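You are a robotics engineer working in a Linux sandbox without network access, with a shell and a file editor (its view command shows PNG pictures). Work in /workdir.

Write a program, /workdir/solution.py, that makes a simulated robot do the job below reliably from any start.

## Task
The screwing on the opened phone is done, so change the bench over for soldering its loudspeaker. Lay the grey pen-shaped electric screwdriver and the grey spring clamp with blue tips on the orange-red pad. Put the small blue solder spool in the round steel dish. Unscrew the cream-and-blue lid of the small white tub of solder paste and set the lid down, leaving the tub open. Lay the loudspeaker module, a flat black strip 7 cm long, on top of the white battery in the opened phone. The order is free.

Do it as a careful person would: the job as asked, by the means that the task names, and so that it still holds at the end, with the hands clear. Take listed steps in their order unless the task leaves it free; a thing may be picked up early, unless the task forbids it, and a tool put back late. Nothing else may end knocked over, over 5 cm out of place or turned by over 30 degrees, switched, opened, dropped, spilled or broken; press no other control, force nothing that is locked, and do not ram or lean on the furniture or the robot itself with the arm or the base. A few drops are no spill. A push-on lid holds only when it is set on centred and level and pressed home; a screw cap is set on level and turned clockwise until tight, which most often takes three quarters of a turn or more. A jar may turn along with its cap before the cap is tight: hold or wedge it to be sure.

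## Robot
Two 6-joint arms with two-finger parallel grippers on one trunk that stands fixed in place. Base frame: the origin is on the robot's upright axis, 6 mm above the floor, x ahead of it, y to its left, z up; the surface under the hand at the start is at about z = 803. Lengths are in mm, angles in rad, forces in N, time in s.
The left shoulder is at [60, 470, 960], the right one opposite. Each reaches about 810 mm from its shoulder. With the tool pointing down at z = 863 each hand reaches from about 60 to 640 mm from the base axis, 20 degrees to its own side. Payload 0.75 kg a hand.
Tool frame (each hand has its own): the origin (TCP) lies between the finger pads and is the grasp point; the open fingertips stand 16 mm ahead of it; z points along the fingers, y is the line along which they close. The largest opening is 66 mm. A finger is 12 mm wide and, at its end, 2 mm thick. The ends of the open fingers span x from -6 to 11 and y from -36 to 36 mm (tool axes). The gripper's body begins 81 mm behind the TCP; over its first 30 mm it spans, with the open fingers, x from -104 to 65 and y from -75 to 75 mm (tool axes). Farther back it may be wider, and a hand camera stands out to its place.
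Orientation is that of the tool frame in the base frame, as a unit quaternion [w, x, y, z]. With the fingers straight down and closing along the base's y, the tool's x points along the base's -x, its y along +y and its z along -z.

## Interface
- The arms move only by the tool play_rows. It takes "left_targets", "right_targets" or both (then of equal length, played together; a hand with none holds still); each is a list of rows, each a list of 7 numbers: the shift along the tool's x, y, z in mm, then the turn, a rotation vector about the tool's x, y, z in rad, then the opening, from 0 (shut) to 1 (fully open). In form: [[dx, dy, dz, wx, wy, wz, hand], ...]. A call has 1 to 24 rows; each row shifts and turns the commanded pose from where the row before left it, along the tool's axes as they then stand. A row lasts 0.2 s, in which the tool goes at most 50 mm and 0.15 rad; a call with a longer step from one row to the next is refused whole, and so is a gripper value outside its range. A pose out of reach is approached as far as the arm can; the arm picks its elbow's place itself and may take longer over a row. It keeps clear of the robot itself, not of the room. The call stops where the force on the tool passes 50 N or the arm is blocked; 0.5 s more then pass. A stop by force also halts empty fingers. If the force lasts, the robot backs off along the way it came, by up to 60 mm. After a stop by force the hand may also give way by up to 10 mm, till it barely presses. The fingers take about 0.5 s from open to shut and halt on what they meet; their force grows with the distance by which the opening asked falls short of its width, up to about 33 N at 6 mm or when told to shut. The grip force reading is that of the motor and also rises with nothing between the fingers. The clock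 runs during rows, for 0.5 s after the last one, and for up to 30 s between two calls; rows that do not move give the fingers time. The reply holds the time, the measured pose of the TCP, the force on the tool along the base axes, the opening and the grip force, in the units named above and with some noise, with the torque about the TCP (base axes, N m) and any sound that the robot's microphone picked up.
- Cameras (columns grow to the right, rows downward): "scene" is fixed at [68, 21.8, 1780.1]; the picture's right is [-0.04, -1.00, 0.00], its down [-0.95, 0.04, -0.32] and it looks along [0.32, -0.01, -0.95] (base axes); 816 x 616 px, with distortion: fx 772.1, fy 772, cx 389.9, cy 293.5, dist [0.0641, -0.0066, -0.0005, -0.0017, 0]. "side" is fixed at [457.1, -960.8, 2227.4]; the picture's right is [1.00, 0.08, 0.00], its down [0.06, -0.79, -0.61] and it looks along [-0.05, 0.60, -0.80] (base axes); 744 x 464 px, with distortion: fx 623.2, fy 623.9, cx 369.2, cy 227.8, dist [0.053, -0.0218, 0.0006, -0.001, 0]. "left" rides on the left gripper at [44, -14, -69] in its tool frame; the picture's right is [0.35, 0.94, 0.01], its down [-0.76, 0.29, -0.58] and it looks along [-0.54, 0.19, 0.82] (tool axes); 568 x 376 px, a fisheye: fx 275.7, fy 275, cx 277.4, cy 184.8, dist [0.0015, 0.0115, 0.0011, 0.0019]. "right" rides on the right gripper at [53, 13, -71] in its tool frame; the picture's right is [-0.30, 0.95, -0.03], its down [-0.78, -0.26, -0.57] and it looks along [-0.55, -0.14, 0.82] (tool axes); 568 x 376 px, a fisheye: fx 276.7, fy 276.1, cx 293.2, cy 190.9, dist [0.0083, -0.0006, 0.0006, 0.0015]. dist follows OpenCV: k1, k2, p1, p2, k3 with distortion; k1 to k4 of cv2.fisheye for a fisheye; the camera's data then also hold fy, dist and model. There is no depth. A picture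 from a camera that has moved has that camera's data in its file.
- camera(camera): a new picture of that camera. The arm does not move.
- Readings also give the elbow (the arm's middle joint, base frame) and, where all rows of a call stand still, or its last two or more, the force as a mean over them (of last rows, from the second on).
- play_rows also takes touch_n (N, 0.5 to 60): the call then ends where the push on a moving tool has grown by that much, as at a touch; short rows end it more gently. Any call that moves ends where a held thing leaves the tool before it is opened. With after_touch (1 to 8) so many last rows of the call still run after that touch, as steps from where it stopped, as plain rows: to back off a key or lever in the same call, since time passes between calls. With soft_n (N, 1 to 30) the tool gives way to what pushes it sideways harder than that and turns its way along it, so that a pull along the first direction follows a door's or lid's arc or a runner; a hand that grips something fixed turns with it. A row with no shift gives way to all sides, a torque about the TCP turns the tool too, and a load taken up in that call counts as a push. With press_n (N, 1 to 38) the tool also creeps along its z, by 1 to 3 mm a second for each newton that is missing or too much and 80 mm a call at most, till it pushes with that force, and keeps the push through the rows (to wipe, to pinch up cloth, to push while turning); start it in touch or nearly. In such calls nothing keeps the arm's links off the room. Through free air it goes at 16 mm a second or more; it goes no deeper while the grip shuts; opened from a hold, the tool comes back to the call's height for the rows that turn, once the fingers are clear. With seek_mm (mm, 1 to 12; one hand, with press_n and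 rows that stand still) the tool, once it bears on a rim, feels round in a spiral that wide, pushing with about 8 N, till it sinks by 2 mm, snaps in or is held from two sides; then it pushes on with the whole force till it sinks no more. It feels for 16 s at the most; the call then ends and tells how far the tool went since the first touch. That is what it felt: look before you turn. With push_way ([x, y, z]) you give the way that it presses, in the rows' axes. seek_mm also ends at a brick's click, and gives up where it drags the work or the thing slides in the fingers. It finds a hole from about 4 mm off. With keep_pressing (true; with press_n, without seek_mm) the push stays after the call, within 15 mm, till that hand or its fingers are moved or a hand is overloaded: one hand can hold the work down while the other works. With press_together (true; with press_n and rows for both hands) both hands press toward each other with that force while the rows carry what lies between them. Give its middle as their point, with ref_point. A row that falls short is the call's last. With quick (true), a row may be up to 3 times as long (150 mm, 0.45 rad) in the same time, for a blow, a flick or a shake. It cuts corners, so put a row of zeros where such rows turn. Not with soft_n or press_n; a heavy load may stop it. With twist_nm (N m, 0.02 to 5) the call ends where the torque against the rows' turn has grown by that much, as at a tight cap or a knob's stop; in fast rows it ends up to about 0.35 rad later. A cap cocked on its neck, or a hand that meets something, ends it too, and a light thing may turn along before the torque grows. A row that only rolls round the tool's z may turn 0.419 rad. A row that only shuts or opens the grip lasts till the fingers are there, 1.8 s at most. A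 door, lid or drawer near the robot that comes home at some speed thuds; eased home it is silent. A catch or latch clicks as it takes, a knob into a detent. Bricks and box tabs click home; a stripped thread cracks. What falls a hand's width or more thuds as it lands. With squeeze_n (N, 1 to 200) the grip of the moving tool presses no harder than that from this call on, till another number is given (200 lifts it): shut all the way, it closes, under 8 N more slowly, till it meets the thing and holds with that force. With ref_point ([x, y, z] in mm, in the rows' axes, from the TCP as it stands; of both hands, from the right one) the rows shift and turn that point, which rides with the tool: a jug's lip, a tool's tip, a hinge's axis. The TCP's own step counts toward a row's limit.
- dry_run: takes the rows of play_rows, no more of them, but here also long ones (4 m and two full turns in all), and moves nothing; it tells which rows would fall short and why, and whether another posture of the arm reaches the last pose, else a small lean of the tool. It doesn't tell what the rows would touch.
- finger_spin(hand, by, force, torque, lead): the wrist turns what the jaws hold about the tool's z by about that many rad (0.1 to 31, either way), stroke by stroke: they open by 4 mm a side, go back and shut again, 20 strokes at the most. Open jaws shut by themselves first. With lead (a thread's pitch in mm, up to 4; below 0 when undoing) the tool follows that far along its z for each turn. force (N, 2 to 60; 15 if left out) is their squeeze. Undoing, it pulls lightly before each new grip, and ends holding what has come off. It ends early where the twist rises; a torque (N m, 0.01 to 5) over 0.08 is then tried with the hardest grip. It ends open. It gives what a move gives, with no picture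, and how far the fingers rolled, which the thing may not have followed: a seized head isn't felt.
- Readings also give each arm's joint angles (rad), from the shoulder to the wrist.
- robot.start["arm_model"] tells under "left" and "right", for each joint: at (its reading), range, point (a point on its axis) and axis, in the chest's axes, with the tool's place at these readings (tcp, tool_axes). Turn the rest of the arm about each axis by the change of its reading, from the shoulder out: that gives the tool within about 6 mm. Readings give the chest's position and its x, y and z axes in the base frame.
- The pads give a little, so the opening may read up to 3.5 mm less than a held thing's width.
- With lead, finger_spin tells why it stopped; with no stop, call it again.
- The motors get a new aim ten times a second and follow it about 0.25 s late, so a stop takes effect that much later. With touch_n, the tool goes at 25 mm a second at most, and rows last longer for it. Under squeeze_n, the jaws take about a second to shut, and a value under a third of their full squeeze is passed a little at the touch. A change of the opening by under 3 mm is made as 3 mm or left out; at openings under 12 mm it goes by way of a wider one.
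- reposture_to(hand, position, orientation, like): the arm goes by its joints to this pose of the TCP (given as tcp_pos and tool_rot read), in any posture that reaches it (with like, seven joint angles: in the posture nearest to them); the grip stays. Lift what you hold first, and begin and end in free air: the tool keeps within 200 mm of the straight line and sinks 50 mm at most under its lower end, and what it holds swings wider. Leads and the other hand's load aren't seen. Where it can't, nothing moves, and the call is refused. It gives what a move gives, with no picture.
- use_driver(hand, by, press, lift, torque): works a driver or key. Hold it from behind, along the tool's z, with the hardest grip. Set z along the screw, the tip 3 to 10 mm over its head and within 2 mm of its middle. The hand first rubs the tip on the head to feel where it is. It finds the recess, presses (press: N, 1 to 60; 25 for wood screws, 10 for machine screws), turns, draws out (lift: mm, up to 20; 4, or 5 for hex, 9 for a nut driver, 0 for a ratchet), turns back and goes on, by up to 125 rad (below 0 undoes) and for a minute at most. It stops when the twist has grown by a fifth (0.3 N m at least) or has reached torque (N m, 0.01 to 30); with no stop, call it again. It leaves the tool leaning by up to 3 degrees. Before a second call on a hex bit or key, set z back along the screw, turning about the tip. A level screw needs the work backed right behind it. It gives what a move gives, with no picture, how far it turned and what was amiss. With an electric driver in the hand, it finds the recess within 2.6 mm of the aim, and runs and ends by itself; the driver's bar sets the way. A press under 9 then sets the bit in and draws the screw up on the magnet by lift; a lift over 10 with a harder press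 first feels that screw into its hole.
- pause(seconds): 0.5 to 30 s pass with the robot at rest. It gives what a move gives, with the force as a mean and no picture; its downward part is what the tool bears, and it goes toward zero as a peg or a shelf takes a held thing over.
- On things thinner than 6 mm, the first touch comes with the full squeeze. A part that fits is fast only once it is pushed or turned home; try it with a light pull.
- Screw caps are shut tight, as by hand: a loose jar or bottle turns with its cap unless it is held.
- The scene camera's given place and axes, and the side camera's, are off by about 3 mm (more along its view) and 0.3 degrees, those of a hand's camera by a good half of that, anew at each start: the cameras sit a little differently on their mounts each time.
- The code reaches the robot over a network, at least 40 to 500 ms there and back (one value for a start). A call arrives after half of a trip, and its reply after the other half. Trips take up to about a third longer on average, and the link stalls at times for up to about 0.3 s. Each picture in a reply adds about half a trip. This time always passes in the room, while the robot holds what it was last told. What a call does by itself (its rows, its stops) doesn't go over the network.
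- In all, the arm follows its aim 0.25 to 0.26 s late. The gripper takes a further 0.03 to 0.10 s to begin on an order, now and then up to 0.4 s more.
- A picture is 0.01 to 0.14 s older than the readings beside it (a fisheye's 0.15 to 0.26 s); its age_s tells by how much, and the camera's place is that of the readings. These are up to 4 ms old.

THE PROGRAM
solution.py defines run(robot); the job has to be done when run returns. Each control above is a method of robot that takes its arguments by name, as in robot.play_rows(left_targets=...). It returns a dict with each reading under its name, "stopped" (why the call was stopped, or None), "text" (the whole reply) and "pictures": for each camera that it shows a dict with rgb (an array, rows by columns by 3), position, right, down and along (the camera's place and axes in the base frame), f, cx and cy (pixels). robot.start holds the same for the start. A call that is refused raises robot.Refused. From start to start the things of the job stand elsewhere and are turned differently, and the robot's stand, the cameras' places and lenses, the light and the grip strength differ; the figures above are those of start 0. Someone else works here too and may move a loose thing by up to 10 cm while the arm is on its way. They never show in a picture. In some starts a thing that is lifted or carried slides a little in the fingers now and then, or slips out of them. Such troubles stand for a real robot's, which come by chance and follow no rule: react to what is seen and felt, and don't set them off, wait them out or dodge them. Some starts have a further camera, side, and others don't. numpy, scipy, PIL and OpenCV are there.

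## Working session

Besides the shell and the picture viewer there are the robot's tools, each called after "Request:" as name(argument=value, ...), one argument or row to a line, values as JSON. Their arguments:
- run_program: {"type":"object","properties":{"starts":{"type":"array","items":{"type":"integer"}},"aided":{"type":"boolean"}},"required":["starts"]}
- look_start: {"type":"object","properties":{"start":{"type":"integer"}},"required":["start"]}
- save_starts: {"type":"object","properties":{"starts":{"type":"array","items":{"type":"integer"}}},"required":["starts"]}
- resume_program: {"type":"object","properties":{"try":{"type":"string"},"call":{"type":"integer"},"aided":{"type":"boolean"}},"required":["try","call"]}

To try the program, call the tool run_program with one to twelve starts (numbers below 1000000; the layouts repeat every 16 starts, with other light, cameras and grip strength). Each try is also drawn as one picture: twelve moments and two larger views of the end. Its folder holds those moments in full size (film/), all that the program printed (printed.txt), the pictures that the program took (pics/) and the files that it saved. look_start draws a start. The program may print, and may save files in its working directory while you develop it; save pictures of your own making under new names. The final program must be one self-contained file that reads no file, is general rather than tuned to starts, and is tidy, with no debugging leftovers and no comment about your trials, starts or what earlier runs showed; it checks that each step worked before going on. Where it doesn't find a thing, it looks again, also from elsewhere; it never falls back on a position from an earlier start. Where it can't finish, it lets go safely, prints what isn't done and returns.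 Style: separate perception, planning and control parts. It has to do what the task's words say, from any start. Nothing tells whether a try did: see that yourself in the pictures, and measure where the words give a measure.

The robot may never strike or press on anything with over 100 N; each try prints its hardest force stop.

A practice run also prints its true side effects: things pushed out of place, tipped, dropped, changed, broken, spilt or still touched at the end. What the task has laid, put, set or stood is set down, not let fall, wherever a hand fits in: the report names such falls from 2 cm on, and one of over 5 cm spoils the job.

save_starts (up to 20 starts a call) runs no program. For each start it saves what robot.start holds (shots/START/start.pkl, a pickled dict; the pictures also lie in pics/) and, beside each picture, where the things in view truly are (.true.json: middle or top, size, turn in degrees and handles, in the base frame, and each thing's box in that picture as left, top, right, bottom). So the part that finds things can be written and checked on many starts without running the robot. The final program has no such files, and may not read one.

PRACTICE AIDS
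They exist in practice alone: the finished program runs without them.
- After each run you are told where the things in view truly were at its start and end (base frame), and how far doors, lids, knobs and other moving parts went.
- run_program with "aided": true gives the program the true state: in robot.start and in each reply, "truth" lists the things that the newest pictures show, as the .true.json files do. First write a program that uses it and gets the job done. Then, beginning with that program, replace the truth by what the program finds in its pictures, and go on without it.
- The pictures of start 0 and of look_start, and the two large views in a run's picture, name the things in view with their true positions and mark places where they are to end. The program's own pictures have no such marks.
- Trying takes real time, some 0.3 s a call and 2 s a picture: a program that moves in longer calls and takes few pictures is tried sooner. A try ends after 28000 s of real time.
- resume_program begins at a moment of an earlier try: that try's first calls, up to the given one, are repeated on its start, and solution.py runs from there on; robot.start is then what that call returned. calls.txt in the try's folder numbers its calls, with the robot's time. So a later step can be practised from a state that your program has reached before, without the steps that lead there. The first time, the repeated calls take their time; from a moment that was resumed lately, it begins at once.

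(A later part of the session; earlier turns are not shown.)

```bash
cd /workdir && ls && wc -l src/*.py && awk 'length>120 {print FILENAME": "FNR": "length}' src/*.py
```

```text
build.py
cam.py
dev.py
dev_a.py
dev_rec.py
dev_snap.py
dev_survey.py
dev_trace.py
ed.py
exp1.py
exp2.py
exp3.py
exp4.py
exp_head.py
kin.py
lg.py
mk.sh
mock.py
pics
replay.py
rp.py
runs
shots
slips.py
sol.py
solution.py
sp.sh
src
src_018
src_021
src_025
src_029
src_033
src_034
src_037
src_039
start0
t1.py
t10.py
t11.py
t12.py
t13.py
t14.py
t15.py
t16.py
t17.py
t18.py
t19.py
t2.py
t20.py
t21.py
t22.py
t23.py
t24.py
t25.py
t26.py
t27.py
t28.py
t29.py
t3.py
t30.py
t31.py
t32.py
t33.py
t34.py
t35.py
t36.py
t37.py
t38.py
t39.py
t4.py
t40.py
t41.py
t42.py
t43.py
t44.py
t45.py
t46.py
t47.py
t48.py
t49.py
t5.py
t50.py
t51.py
t52.py
t53.py
t54.py
t55.py
t56.py
t57.py
t58.py
t59.py
t6.py
t60.py
t61.py
t62.py
t63.py
t64.py
t7.py
t8.py
t9.py
v
   155 src/a_geometry.py
   116 src/b_views.py
   300 src/c_calibration.py
   272 src/d_things.py
   218 src/dd_bench.py
   155 src/e_space.py
   391 src/f_plans.py
   167 src/g_control.py
   296 src/h_station.py
   239 src/i_job.py
  2309 total
```

```bash
cd /workdir && cat src/i_job.py
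```

```text
# =============================================================================
# The job
# =============================================================================

THREAD_LEAD = 0.4  # mm for each rad
LID_CLEAR = 14.0  # so far along the tub's axis a lid or the fingers are clear of its rim
PULL = 8.0  # so far the hand tries to lift the lid after a stroke
LID_SPARE, BODY_SPARE = 12.0, 17.0  # by so much wider the fingers open
MOST_TURNS = 3
ROUNDS, ATTEMPTS = 2, 3


class TubOpener:
    """Opens the tub in the air, because on the bench there is no room for a second hand to hold it."""

    def __init__(self, station):
        self.station, (self.left, self.right) = station, station.arms.values()
        station.look_from_above()
        self.plan = station.approach(TUB, partial(tub_goals, station.homes.get(TUB)), ["left"])
        bodies = [self.left.body, self.right.body]
        self.handover = plan_handover(station.bench, bodies, self.plan.thing)
        self.lid_plan = plan_lid(station.bench, bodies, self.plan, self.handover)
        self.body_width = self.plan.thing.scale * GRIPS[OPEN_TUB].width
        self.holder_pose = self.standby = None  # the right hand's, as it shut and before it came down

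    @property
    def held(self):
        """The handover as it stands now that the right hand has the tub."""
        return self.handover.moved(self.holder_pose, self.right.pose)

    def run(self):
        station = self.station
        self.plan = station.take(self.plan)
        station.carry(self.plan, self.handover.lid_pose())
        self.handover = self.handover.moved(self.handover.lid_pose(), self.left.pose)
        try:
            self.hand_over()
            self.unscrew()
            self.set_lid_down()
        finally:
            self.hand_back()
        self.set_tub_down()

    def reach_for_body(self):
        """Bring the right fingers round the tub's body. Gives the pose that the left hand should have against them."""
        station = self.station
        self.standby = nearest_free(station.space("right"), self.handover.body_pose(70), 90)
        if self.standby is None:
            raise NoWay("the right hand has no way to the tub")
        self.right.open_to(self.body_width + BODY_SPARE)
        station.travel("right", self.standby)
        station.travel("right", self.handover.body_pose(35), 2, [TUB], 2)
        station.check_hold(self.plan)
        self.handover = self.handover.moved(self.handover.lid_pose(), self.left.pose)
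        view = station.view_from("right")
        station.bench.calibration.enter(view)
        offset = tub_offset(view, self.handover.frame, self.handover.scale)
        seen = replace(self.handover, frame=self.handover.frame @ shift(offset))
        gripped_deeper = self.plan.thing.at(GRIPS[TUB].height * UP)[Z] - tips_of(self.plan.grasp)[Z]
        self.handover.frame = self.handover.frame @ shift(min(gripped_deeper, offset[Z] + 1) * UP)
        self.right.move([seen.body_pose(22), seen.body_pose()], 5, 3, may_touch=True)
        return np.linalg.inv(seen.body_pose()) @ self.left.pose

    def hand_over(self):
        """Take the tub in the right hand, so low that the left fingers have room to turn above it."""
        against = self.reach_for_body()
        before = self.left.pose
        for allowed in (1.5, 2, 3):
            self.station.link.pause(1.0)
            self.left.move([self.right.pose @ against], 3, 1.3, may_touch=True)
            self.right.grip(self.body_width, 200, "tub")
            if abs(step_between(self.right.pose @ against, self.left.pose)[Z]) < allowed:
                self.handover, self.holder_pose = self.handover.moved(before, self.left.pose), self.right.pose
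                return
            self.right.open_to(self.body_width + BODY_SPARE)
        raise Trouble("the hands do not line up on the tub")

    def grip_top(self, kind, yaw, rise):
        """Shut the left fingers on the held tub from above; again and deeper, if they come to be too high."""
        for deeper in (0, 0.7, 1.5, 3):
            self.left.move([self.held.lid_pose(yaw, rise - deeper)], 3, 2, may_touch=True)
            with suppress(Trouble):
                self.left.grip(self.plan.width, GRIPS[kind].force, kind.name)
                if step_between(self.left.pose, self.held.lid_pose(yaw, rise))[Z] < 2.3:
                    return
            self.left.open_to(self.plan.width + LID_SPARE)
        raise Trouble(f"the left fingers get no hold of the {kind.name}")

    def unscrew(self):
        """Turn the lid stroke by stroke, and try it with a light pull after each, until it comes off."""
        first, last = self.handover.stroke
        yaws, yaw = np.linspace(first, last, int((last - first) / 0.1) + 2), HOLDING_YAW
        lid_width = self.left.width
        for turned in np.arange(0, MOST_TURNS * 2 * np.pi, last - first):
            rises = THREAD_LEAD * (min(turned, np.pi) + yaws - first) - 0.5
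            self.left.let_go(LID_SPARE)
            self.left.move([self.held.lid_pose(each, LID_CLEAR) for each in (yaw, first)], 3, 2)
            self.grip_top(TUB, first, rises[0])
            if self.left.width < lid_width - 2:
                raise Trouble("the left fingers have not shut on the lid")
            turning = self.held.moved(self.held.lid_pose(first, rises[0]), shift(self.left.trim) @ self.left.pose)
            self.left.follow(joints_for("left", turning.lid_pose(yaws, rises)[1:]))
            seated, yaw = self.lid_height(), last
            self.left.go([turning.lid_pose(last, rises[-1] + PULL + min(turned, 6))], 2)
            if not (self.right.holds(self.body_width) and self.left.holds(self.plan.width)):
                raise Trouble("the tub slipped while its lid was turned")
            if self.lid_height() > seated + 0.4 * PULL:
                return
        raise Trouble("the lid does not come off")

    def lid_height(self):
        return (np.linalg.inv(self.held.frame) @ self.left.pose)[Z, 3]

    def set_lid_down(self):
        station, tub = self.station, self.plan.thing
        deeper = shift(tub.scale * (GRIPS[TUB].height - GRIPS[OPEN_TUB].height) * UP)
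        self.plan = replace(self.plan.as_gripped(self.plan.grasp @ deeper), thing=replace(tub, kind=OPEN_TUB))
        del station.bench.things[TUB]
        station.note_hold(self.lid_plan)
        try:
            self.left.move([self.held.lid_pose(self.handover.stroke[1], LID_CLEAR)], 3, 3)
            station.carry(self.lid_plan, self.lid_plan.over)
            station.set_down(self.lid_plan)
        except Trouble as trouble:
            print(f"Trying to set the lid down: {trouble}.")
            station.free("left")
        if not station.recognise(LID, station.look("left")):
            del station.bench.things[LID]

    def hand_back(self):
        """Take the tub in the left hand again, open or not, and draw the right hand away."""
        station, kind = self.station, self.plan.thing.kind
        if kind is OPEN_TUB:
            station.free("left")
        if self.holder_pose is not None and self.right.holds(self.body_width) and not self.left.holds(self.plan.width):
            if kind is TUB:
                self.left.go([self.left.pose @ shift(-LID_CLEAR * UP)], 3)
            self.left.open_to(self.plan.width + LID_SPARE)
            try:
                station.travel("left", self.held.lid_pose(rise=LID_CLEAR), 2, [TUB], 2)
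                self.grip_top(kind, HOLDING_YAW, self.handover.scale * (GRIPS[kind].height - GRIPS[TUB].height))
            except Trouble:
                self.right.go([shift(-LEAST_LIFT * UP) @ self.right.pose], 3)  # so that the tub does not fall
                raise
        station.note_hold(self.plan)
        if self.standby is not None:
            self.right.open_to(self.body_width + BODY_SPARE)
            if norm(place_of(self.right.pose) - place_of(self.handover.body_pose())) < 25:
                self.right.move([self.right.pose @ shift(-35 * UP)], 6, 4)
            station.travel("right", self.standby, 2, [TUB])
            station.travel("right", rest_pose("right"), within=30)

    def set_tub_down(self):
        station, plan = self.station, self.plan
        if LID not in station.placed:  # the lid has slipped, perhaps to where the tub was to stand
            goals = tub_goals(station.homes[TUB], station.bench, plan.thing)
            over, release, _ = plan_release(station.bench, self.left.body, plan.thing, plan.grip, plan.grasp, *goals)
            plan = replace(plan, over=over, release=release)
        station.carry(plan, plan.over)
        station.set_down(plan)
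        station.confirm(OPEN_TUB, "left")


def open_tub(station):
    """Unscrew the lid if it is still on, and tidy up if the tub or the lid has slipped."""
    bench = station.bench
    if TUB in station.homes and TUB in bench.things:  # the lid may have come off in a mishap
        if bench.locate(OPEN_TUB, [station.look_from_above()], around(bench.things[TUB].place, FARTHEST_STRAY), CLEAR):
            del bench.things[TUB]
    if not {LID, OPEN_TUB} & {*bench.things, *station.placed}:
        TubOpener(station).run()
    if OPEN_TUB not in station.placed:
        station.transfer(OPEN_TUB, partial(tub_goals, station.homes[TUB]))
    for kind in (OPEN_TUB, LID):
        if kind not in bench.things:
            station.search(kind)
    if not is_tub_open(station):
        station.transfer(LID, lid_goals)


def is_tub_open(station):
    bench = station.bench
    return (OPEN_TUB in station.placed and {OPEN_TUB, LID} <= {*bench.things}
            and (LID in station.placed or is_out_of_the_way(bench, bench.things[LID])))


@dataclass
class Step:
    words: str
    do: callable
    is_done: callable


def laying(words, kind, goals_for, is_there, may_settle=False):
    """The step that brings a thing to its place. If it slips into it, it is laid anew, unless it may settle there."""
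    def is_done(station):
        things = station.bench.things
        return ((may_settle or kind in station.placed) and kind in things and (GRIPS[kind].support or PAD) in things
                and is_there(station.bench, things[kind]))
    return Step(words, lambda station: station.transfer(kind, goals_for), is_done)


STEPS = (laying("put the solder spool in the dish", SPOOL, dish_goals, stands_in_dish, may_settle=True),
         laying("lay the screwdriver on the pad", DRIVER, pad_goals, is_on_pad),
         laying("lay the clamp on the pad", CLAMP, pad_goals, is_on_pad),
         Step("open the tub and set its lid down", open_tub, is_tub_open),
         laying("lay the loudspeaker on the battery", SPEAKER, battery_goals, is_on_battery))


def work_through(station, step):
    for _ in range(ATTEMPTS):
        if step.is_done(station):
            return
        try:
            step.do(station)
        except Trouble as trouble:
            print(f"Trying to {step.words}: {trouble}.")
            station.free_both()
            if isinstance(trouble, NotFound):
                return


def run(robot):
    station = None
    try:
        station = Station(robot)
        station.survey()
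        for _ in range(ROUNDS):
            for step in STEPS:
                work_through(station, step)
            station.review()
            if all(step.is_done(station) for step in STEPS):
                break
    except Exception as error:  # whatever it is, the hands have to let go
        print(f"Cannot go on: {error!r}.")
        if station:
            station.free_both()
    undone = [step.words for step in STEPS if not (station and step.is_done(station))]
    print(f"Not done: {'; '.join(undone)}." if undone else "The bench is changed over.")
```

```bash
cd /workdir && cat src/h_station.py
```

```text
# =============================================================================
# Control: both arms at the bench, looking, taking and setting down
# =============================================================================

OTHER = {"left": "right", "right": "left"}
FARTHEST_STRAY = 130.0  # of a thing that has slipped or been moved
LOOSE_THINGS = (PHONE, DISH, SPOOL, TUB, DRIVER, CLAMP, SPEAKER)


class Station:
    """The two arms and what they know of the bench."""

    def __init__(self, robot):
        self.link, calibration = Link(robot), Calibration()
        self.arms = {hand: Arm(self.link, hand, calibration) for hand in HANDS}
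        first_views = [arm.view_of(robot.start["pictures"][hand]) for hand, arm in self.arms.items()]
        for hand, arm in self.arms.items():
            arm.go([rest_pose(hand)], 35)
        self.carried = {}  # by hand, the transfer that it is in the middle of
        self.placed = set()  # the kinds that were last set down by hand
        self.within_grasp = {}  # by kind, the thing as it lay when a hand last had room to grip it
        self.homes = {}  # by kind, the thing as it lay before a hand first took it
        self.faint = set()  # the kinds that show poorly in a hand's view, as under glare
        self.bench = Bench(calibration, self.scene_view(), first_views)

    # Getting about

    def space(self, hand, floor=CLUTTER_HEIGHT, without=()):
        return Space(self.arms[hand].body, obstacles(self.bench, without, floor), self.arms[OTHER[hand]].balls)

    def travel(self, hand, goal, floor=CLUTTER_HEIGHT, without=(), within=8.0):
        arm = self.arms[hand]
        stride = 25 if floor == CLUTTER_HEIGHT else 8
        arm.move(find_route(self.space(hand, floor, without), arm.pose, goal), stride, within)

    def withdraw(self, hand):
        """Draw an empty hand up from among the things, and open it wide."""
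        arm = self.arms[hand]
        rise = hover_rise(self.bench, arm.pose)
        if rise > MARGIN:
            arm.move(way_out(self.space(hand, None, self.bench.things), arm.pose, rise), 10, 5)
        if arm.width < FULL_OPENING - 1:
            arm.open_to(FULL_OPENING)

    def rest(self, hand):
        if norm(place_of(self.arms[hand].pose) - place_of(rest_pose(hand))) > 40:
            self.withdraw(hand)
            self.travel(hand, rest_pose(hand), within=30)

    # Looking

    def scene_view(self):
        view = View.of("scene", self.link.picture("scene"))
        for arm in self.arms.values():
            view.hide_balls(*arm.balls)
        return view

    def look_from_above(self):
        for hand in HANDS:
            if self.arms[hand].load is None:
                self.rest(hand)
        return self.bench.add(self.scene_view())

    def view_from(self, hand):
        arm = self.arms[hand]
        self.link.pause(0.5)
        view = arm.view_of(self.link.picture(hand))
        if arm.load is not None:
            view.hide(apply(np.linalg.inv(self.bench.calibration.mounts[hand]), arm.load[:, :3]))
        return view

    def look(self, hand):
        return self.bench.add(self.view_from(hand))

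    def views_from(self, hand, poses):
        """Views from near each of those poses that the hand can get to."""
        self.withdraw(hand)
        for pose in poses:
            pose = nearest_free(self.space(hand), pose, room=2 * MARGIN)
            if pose is not None:
                try:
                    self.travel(hand, pose, within=10)
                except NoWay:
                    continue
                yield self.look(hand)

    def survey(self):
        """Look at the bench from all sides, which also calibrates the arms, and note where things are."""
        for hand in HANDS:
            self.rest(OTHER[hand])
            if len(list(self.views_from(hand, survey_poses(self.bench, hand)))) < 2:
                raise Trouble(f"the {hand} hand has no room to look at the bench")
        self.look_from_above()
        self.bench.first_views = self.bench.views
        for kind in LOOSE_THINGS:
            self.bench.locate(kind, self.bench.views, least=0.4)

    def search(self, kind):
        """Look for a thing that is not where it was expected: from above, then with each free hand."""
        bench, last = self.bench, self.bench.last_known.get(kind)
        area = around(last.place, FARTHEST_STRAY) if last else BENCH_AREA
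        bench.things.pop(kind, None)
        views = [self.look_from_above()]
        guess = bench.locate(kind, views, area, 0.35)
        if guess and guess.score > SURE:
            return guess
        places = [thing.place for thing in (guess, last) if thing]
        for hand in sorted(HANDS, key=lambda each: sum(norm(shoulder_of(each) - place) for place in places)):
            if self.arms[hand].load is None:
                near = (itertools.islice(self.views_from(hand, viewing_poses(bench, place)), 2) for place in places)
                for view in itertools.chain(*near, self.views_from(hand, survey_poses(bench, hand)[:3])):
                    views.append(view)
                    if bench.locate(kind, [view], area, SURE):
                        return bench.things[kind]
                self.rest(hand)
        bench.things.pop(kind, None)
        if not bench.locate(kind, views, least=0.4):
            raise NotFound(f"the {kind.name} was not found")
        return bench.things[kind]

    def recognise(self, kind, view):
        """A thing as a new view shows it, where it was or within reach of there; or None."""
        place = self.bench.things[kind].place
        return (self.bench.locate(kind, [view], around(place, 14), 0.4)
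                or self.bench.locate(kind, [view], around(place, FARTHEST_STRAY))
                or (self.bench.locate(kind, [view], around(place, 8), 0.15) if kind in self.faint else None))

    def find_again(self, kind):
        """Search for a thing that a hand's view did not show. If it is there after all, less is asked of such views."""
        expected, found = self.bench.things[kind], self.search(kind)
        if found.score > SURE and is_unmoved(expected, found):
            self.faint.add(kind)
        return found

    def confirm(self, kind, hand):
        """See where a thing has come to lie that a hand has just left."""
        return self.recognise(kind, self.look(hand)) or self.find_again(kind)

    # Taking and setting down

    def approach(self, kind, goals_for, hands=HANDS, grips=GRIPS):
        """Bring a hand over a thing, and plan its transfer by what the hand sees from there."""
        bench = self.bench
        for _ in range(4):
            thing = bench.things.get(kind) or self.search(kind)
            bodies = [self.arms[hand].body for hand in hands]
            plan = plan_transfer(bench, bodies, thing, grips, *goals_for(bench, thing))
            self.rest(OTHER[plan.hand])
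            self.withdraw(plan.hand)
            self.travel(plan.hand, plan.hover)
            seen = self.recognise(kind, self.look(plan.hand))
            if not seen:
                self.find_again(kind)
            elif is_unmoved(thing, seen):
                body = self.arms[plan.hand].body
                return plan_transfer(bench, [body], seen, grips, *goals_for(bench, seen), plan.grasp)
        raise Trouble(f"the {kind.name} is not where it seemed to be")

    def take(self, plan):
        """Grip a thing and lift it. Gives the plan as it fits the grip that was got."""
        arm, thing, grip = self.arms[plan.hand], plan.thing, plan.grip
        arm.open_to(plan.width + grip.spare)
        self.travel(plan.hand, plan.lifted, None, [thing.kind], 2)
        self.placed.discard(thing.kind.usual)
        self.within_grasp[thing.kind] = thing
        self.homes.setdefault(thing.kind, thing)
        if grip.height > 0:
            arm.move([plan.grasp], 6, grip.within, may_touch=True)
        else:
            self.touch_down(plan)
        arm.grip(plan.width, grip.force, thing.kind.name)
        plan = self.note_hold(plan.as_gripped(arm.pose))
        arm.move([plan.lifted], 6, 4)
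        self.check_hold(plan)
        return plan

    def touch_down(self, plan):
        """Lower the open fingers to the ground; again and narrower, if one comes to stand on something."""
        arm = self.arms[plan.hand]
        for spare in plan.grip.spare * np.array([0.5, 0, 0]):
            arm.go([plan.grasp], 6)
            if tips_of(arm.pose)[Z] < plan.thing.place[Z] + 3.5:
                arm.ease()
                return
            arm.move([plan.lifted], 6, 2)
            arm.open_to(plan.width + spare)
        raise NoRoom(f"the fingers do not get down beside the {plan.thing.kind.name}")

    def note_hold(self, plan):
        self.carried[plan.hand] = plan
        self.arms[plan.hand].load = load_balls(plan.thing, plan.grasp)
        return plan

    def check_hold(self, plan):
        if not self.arms[plan.hand].holds(plan.width):
            raise Trouble(f"the {plan.thing.kind.name} slipped out of the fingers")

    def carry(self, plan, goal):
        """Bring what a hand holds to a pose; low and well over the bench if there is such a way, in case it slips."""
        arm = self.arms[plan.hand]
        space = self.space(plan.hand, plan.thing.scale * plan.grip.lift - MARGIN - 3, [plan.thing.kind])
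        try:
            route = find_route(replace(space, bounds=carrying_bounds(self.bench, plan)), arm.pose, goal)
        except NoWay:
            route = find_route(space, arm.pose, goal)
        arm.move(route, 8, 2.5)
        self.check_hold(plan)

    def set_down(self, plan):
        """Lower a thing from over its goal, let go and draw back."""
        arm = self.arms[plan.hand]
        arm.go([shift(-2 * UP) @ plan.release], 5)
        self.check_hold(plan)
        self.let_go(plan.hand)
        self.placed.add(plan.thing.kind.usual)
        self.withdraw(plan.hand)

    def let_go(self, hand):
        plan = self.carried.pop(hand)
        self.bench.note(plan.thing_at(self.arms[hand].pose))
        self.arms[hand].let_go(plan.grip.spare)

    def check_support(self, plan):
        """Make sure from over the goal that what the thing is to rest on is still there."""
        expected = self.bench.things[plan.grip.support]
        view = self.look(plan.hand)
        seen = self.recognise(expected.kind, view)
        if not (is_unmoved(expected, seen) if seen else seen_share(view, expected) < 0.7):
            self.free(plan.hand)
            self.find_again(expected.kind)
            raise Trouble(f"the {expected.kind.name} is not where it was")

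    def drag_out(self, kind):
        """Press shut fingers on a flat thing, and slide it to where there is more room to grip it."""
        plan = self.approach(kind, partial(drag_goals, self.within_grasp.get(kind)), grips=TOUCHES)
        arm = self.arms[plan.hand]
        arm.open_to(0, squeeze_n=plan.grip.force)
        self.travel(plan.hand, plan.lifted, None, [kind], 2)
        arm.move([plan.grasp], 6, plan.grip.within, may_touch=True)
        arm.go([plan.release], 3)
        self.bench.note(plan.thing_at(plan.release))
        self.withdraw(plan.hand)
        self.confirm(kind, plan.hand)

    def transfer(self, kind, goals_for):
        """Bring a thing to one of its goals, and see where it has come to lie."""
        support = GRIPS[kind].support
        if support and support not in self.bench.things:
            self.search(support)
        try:
            plan = self.take(self.approach(kind, goals_for, grips=LATER_GRIPS if kind in self.homes else GRIPS))
        except NoRoom:
            if kind not in TOUCHES:
                raise
            self.drag_out(kind)
            plan = self.take(self.approach(kind, goals_for))
        self.carry(plan, plan.over)
        if support:
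            self.check_support(plan)
        self.set_down(plan)
        self.confirm(kind, plan.hand)

    def free(self, hand):
        """Put back what a hand still holds, or else lower it where it is, and draw the hand up."""
        arm, plan = self.arms[hand], self.carried.get(hand)
        if plan and arm.holds(plan.width):
            with suppress(Trouble):
                self.carry(plan, plan.lifted)
                self.set_down(replace(plan, release=plan.grasp))
        if plan and arm.holds(plan.width):
            place = plan.thing_at(arm.pose).place
            with suppress(Trouble):
                arm.go([shift((self.bench.ground(plan.thing.kind, place) - place[Z]) * UP) @ arm.pose], 4)
        if hand in self.carried:
            self.let_go(hand)
        elif arm.order == 0:
            arm.let_go(8)
        self.withdraw(hand)

    def free_both(self):
        for hand in HANDS:
            for _ in range(2):
                with suppress(Trouble):
                    self.free(hand)
                    break

    def review(self):
        """With both hands clear, see whether things still lie where they were left."""
        view = self.look_from_above()
        for kind, thing in list(self.bench.things.items()):
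            if kind not in (PAD, MICROSCOPE) and seen_share(view, thing) > 0.9:
                if self.bench.locate(kind, [view], around(thing.place, 14), 0.25):
                    self.bench.note(thing)
                else:
                    with suppress(Trouble):
                        self.search(kind)
```

```bash
cd /workdir && cat src/dd_bench.py
```

```text
# =============================================================================
# Perception: the bench as a whole
# =============================================================================

# The microscope as rounded boxes (low corner, high corner, radius), from the bench under its lens.
MICROSCOPE_PARTS = (((0, 0, 228), (0, 0, 370), 37),  # body
                    ((-14, -14, 208), (14, 14, 230), 14),  # lens ring
                    ((-45, -9, 148), (-45, -9, 190), 4),  # needle of the hanging probe
                    ((-45, -9, 185), (-45, -9, 320), 8),  # its handle
                    ((-48, -60, 280), (250, -9, 335), 0),  # its holder and lead
                    ((-20, -54, 368), (42, 54, 425), 0),  # head
                    ((-55, -52, 410), (0, 52, 480), 0),  # eyepiece tubes
                    ((-82, -52, 445), (-30, 52, 495), 0),  # eyepieces
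                    ((30, -30, 285), (280, 55, 385), 0))  # focus drive and boom
LENS_AHEAD = np.array([65.0, 0, 0])  # of the eyepieces
STAIN_CELLS = {"wood": 40, "orange": 12}  # smaller marks on these grounds are no things
WORK_DEPTH = 370.0
PARTS_REACH = 230.0  # farther than this from the phone, a part of it has to show clearly
USUAL_HEIGHT = 807.0  # of a bench whose things have their usual size


def around(place, reach):
    return place[:2] - reach, place[:2] + reach


class Bench:
    """Where things are on the bench, as far as the views show it."""

    def __init__(self, calibration, scene, hand_views):
        self.calibration, self.things, self.last_known = calibration, {}, {}
        for view in (scene, *hand_views):
            calibration.enter(view)
        calibration.height = rough_height(scene, hand_views)
        self.front = None
        self.first_views = []  # from before anything was moved
        self.find_fixtures(scene)
        for view in hand_views:
            calibration.tie(view)

    @property
    def height(self):
        return self.calibration.height

    @property
    def scale(self):
        return self.height / USUAL_HEIGHT

    @property
    def views(self):
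        """The views of the bench, newest first."""
        return [view for view in self.calibration.views[::-1]
                if view.camera not in HANDS or view in self.calibration.landmarks]

    def find_fixtures(self, view):
        for kind, least in ((MICROSCOPE, 0.3), (PAD, 0.18)):  # the microscope hides half of the pad
            if not self.locate(kind, [view], least=least) and kind not in self.things:
                raise Trouble(f"the {kind.name} was not found")
            self.hide_microscope(view)
        self.things[MICROSCOPE].yaw = self.things[PAD].yaw
        self.front = front_edge(view, self.things[PAD])

    def hide_microscope(self, view):
        for low, high, radius in MICROSCOPE_PARTS:
            border = max(0.8 * radius, 5)
            corners = list(itertools.product(*zip(LENS_AHEAD + low - border, LENS_AHEAD + high + border)))
            view.hide(apply(np.linalg.inv(view.pose), self.things[MICROSCOPE].at(corners)))

    def add(self, view):
        self.calibration.enter(view)
        if view.camera in HANDS:
            self.calibration.tie(view)
        else:
            self.find_fixtures(view)
        return view

    def ground(self, kind, place):
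        """The height of what a thing of this kind would rest on at a place."""
        supports = () if kind in (PAD, MICROSCOPE) else ((PAD, 1, 16), (PAD, 0, 10), (PHONE, 0, 10), (DISH, 1, 2))
        if kind.usual is SPEAKER and not self.things[PAD].covers(place - [20, 0, 0]):  # it fits under the mat's edge
            supports = supports[2:]
        tops = [top for support, face, top in supports
                if support is not kind and support in self.things and self.things[support].covers(place, face)]
        return self.height + self.scale * max(tops, default=0)

    def sightings(self, view, kind, level, area):
        """What may be a thing of this kind in one view, fitted to it."""
        grid = level_grid(area[0] - kind.radius, area[1] + kind.radius, level + self.scale * kind.level, 8.0)
        seen = np.clip(grid[well_seen(view, grid)][:, :2], *area)
        if len(seen):
            shown = (seen.min(0), seen.max(0) + 4)
            for thing in candidates(self.uncovered(view, kind, level), kind, self.scale, level, shown):
                yield self.fit([view], seated(view, thing, self.ground(kind, thing.place)))
        known = self.things.get(kind.usual)
        if known and known.kind is kind and seen_share(view, known) > 0.7:
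            yield self.fit([view], replace(known, place=np.r_[known.place[:2], self.ground(kind, known.place)]))

    def cover_for(self, kind, level):
        """The thing and face that the loudspeaker is lost in: the battery's dark patch, or the mat's overhang."""
        cover, face = (PHONE, 2) if level > self.height + 5 else (PAD, 0)
        return self.things.get(cover) if kind.usual is SPEAKER else None, face

    def uncovered(self, view, kind, level):
        cover, face = self.cover_for(kind, level)
        return view.without(cover.hull(face)) if cover else view

    def fit(self, views, thing, spans=(2.0, 0.7)):
        """A thing fitted to views, and scored by the part of it that can show."""
        cover, face = self.cover_for(thing.kind, thing.place[Z])
        views = [self.uncovered(view, thing.kind, thing.place[Z]) for view in views]
        thing = fit_thing(views, thing, self.scale, spans)
        if cover and cover.covers(thing.at(thing.kind.edges[::4]), face) > 0.1:
            thing.score *= 0.8 / np.clip(seen_share(views[0], thing), thing.kind.least_seen, 0.8)
        return thing

    def borne_out(self, thing, views):
        """A thing fitted to the three views that show it best, with the mean score of the best two."""
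        showing = [view for view in views if seen_share(view, thing) > 0.7][:6]
        scores = np.array([self.fit([view], thing, (1.2,)).score for view in showing])
        best = np.argsort(-scores)[:3]
        good = [showing[index] for index in best if scores[index] > FOUND]
        score = scores[best[:2]].mean() if showing else thing.score
        if len(views) > 3 and not any(view.camera in HANDS for view in good):
            score = min(score, FOUND)
        return replace(self.fit(good, thing) if good else thing, score=score)

    def locate(self, kind, views, area=BENCH_AREA, least=FOUND):
        """Look for a thing in some views and note where it is. Gives None if they do not show it."""
        best = None
        expected = self.ground(kind, np.r_[np.mean(area, 0), 0]) if area is not BENCH_AREA else self.height
        for level, view, look in itertools.product((expected, 2 * self.height + 14 - expected), views, kind.looks):
            for thing in self.sightings(view, look, level, area):
                if thing.score > 0.8 * least and self.is_possible(thing):
                    thing = self.borne_out(thing, views)
                    if thing.score > (best.score if best else least):
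                        best = thing
            if best and best.score > (CLEAR if len(views) > 1 else least + 0.12):
                break
        if best:
            if len(best.kind.headings) == 1 and kind in self.last_known:  # its heading does not show
                best.yaw = self.last_known[kind].yaw
            self.note(best)
        return best

    def note(self, thing):
        self.things[thing.kind.usual] = self.last_known[thing.kind.usual] = thing

    def is_under(self, points):
        """Which points are over the work area, from the bench's front edge to the back of the pad."""
        depths = apply(np.linalg.inv(self.front), points)[..., X]
        return (depths > 8) & (depths < WORK_DEPTH * self.scale)

    def is_possible(self, thing):
        """Whether a sighting is in the work area, and not of a grey tool that looks like the loudspeaker."""
        if thing.kind.usual is SPEAKER:
            driver, phone = self.things.get(DRIVER), self.things.get(PHONE)
            is_remote = phone and norm(thing.place - phone.place) > PARTS_REACH * self.scale
            if (driver and driver.covers(thing.place)) or (is_remote and thing.score < CLEAR):
                return False
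        return self.front is None or self.is_under(thing.place)

    def room(self, colour, level, area, leaving):
        """A function that tells how far points lie inside what is bare and of one colour, once a thing has left."""
        grid = level_grid(*area, level, 1.5)
        bare = bare_cells(self.views, grid, colour)
        if colour == "orange":  # if the thing is on the pad it has fallen there, so the first views show that ground
            bare |= leaving.is_over(grid, 32) & bare_cells(self.first_views, grid, colour)
        elif abs(leaving.place[Z] - level) < 3:
            bare |= leaving.is_over(grid, 10)
        bare &= self.is_under(grid)
        for kind, thing in self.things.items():
            if kind not in (PAD, MICROSCOPE, leaving.kind.usual):
                bare &= ~thing.is_over(grid)
        depth = 1.5 * ndimage.distance_transform_edt(np.pad(bare[1:-1, 1:-1], 1)).astype(np.float32)
        return lambda points: sample(depth, (points - grid[0, 0])[..., 1::-1] / 1.5)


def bare_cells(views, grid, colour):
    """Which cells of a level grid show even ground of a colour, each in its first fixed view and first moving one."""
    bare, known = np.ones(grid.shape[:2], bool), np.zeros((2,) + grid.shape[:2], bool)
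    for view in views:
        judged = known[int(view.camera in HANDS)]
        shades = blurred(sample(blurred(view.shades, view.blur_for(grid)), view.project(grid)), 0.7)
        steps = norm(np.concatenate(np.gradient(shades * SHADE_WEIGHTS, axis=(0, 1)), -1))
        new = ndimage.binary_erosion(well_seen(view, grid), iterations=2, border_value=1) & ~judged
        bare &= ~new | (likeness(shades, colour) > 0.3) & (steps < 0.14)
        judged |= new
    marks = ndimage.label(~bare)[0]
    bare |= np.bincount(marks.ravel())[marks] < STAIN_CELLS[colour]
    if colour == "orange":
        bare &= ~specks(views, grid)
    return bare & known.any(0)


def specks(views, grid):
    """Where tiny things such as screws lie on an even ground: darker spots in the nearest view of each cell."""
    found, finest = np.zeros(grid.shape[:2], bool), np.full(grid.shape[:2], np.inf)
    for view in views:
        colours = np.log(sample(blurred(view.rgb, view.blur_for(grid)), view.project(grid)) + 8)
        darker = np.any(cv2.medianBlur(colours, 5) - colours > (0.06, 0.18, 0.25), -1)
        nearest = ndimage.binary_erosion(well_seen(view, grid), iterations=2) & (view.pixel_size(grid) < finest)
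        found[nearest], finest[nearest] = darker[nearest], view.pixel_size(grid[nearest])
    return ndimage.binary_dilation(found, iterations=2)


def front_edge(view, pad):
    """A pose on the bench's front edge, with x across it: the long straight line at which the red wood begins."""
    lines = pad.pose @ turned_about(np.outer(np.arange(-290, -225, 2), [pad.scale, 0, 0]),
                                    np.radians(np.arange(-6, 6, 0.25)))
    sides = np.array([[(x, y, 0, 1) for y in range(-300, 400, 10)] for x in (-4, 4)])
    pixels = view.project(np.einsum("lij,spj->slpi", lines, sides)[..., :3])
    outer, inner = sample(blurred(view.shades[..., 1], 1.0), pixels)
    return lines[np.sum(np.clip(inner - outer, -0.15, 0.15) * sample(view.valid, pixels).all(0), -1).argmax()]


def seated(view, thing, ground):
    """A thing moved along a view's line of sight until it rests at a height."""
    ray = thing.at(thing.kind.level * UP) - place_of(view.pose)
    return replace(thing, place=thing.place + ray * (ground - thing.place[Z]) / ray[Z])
```

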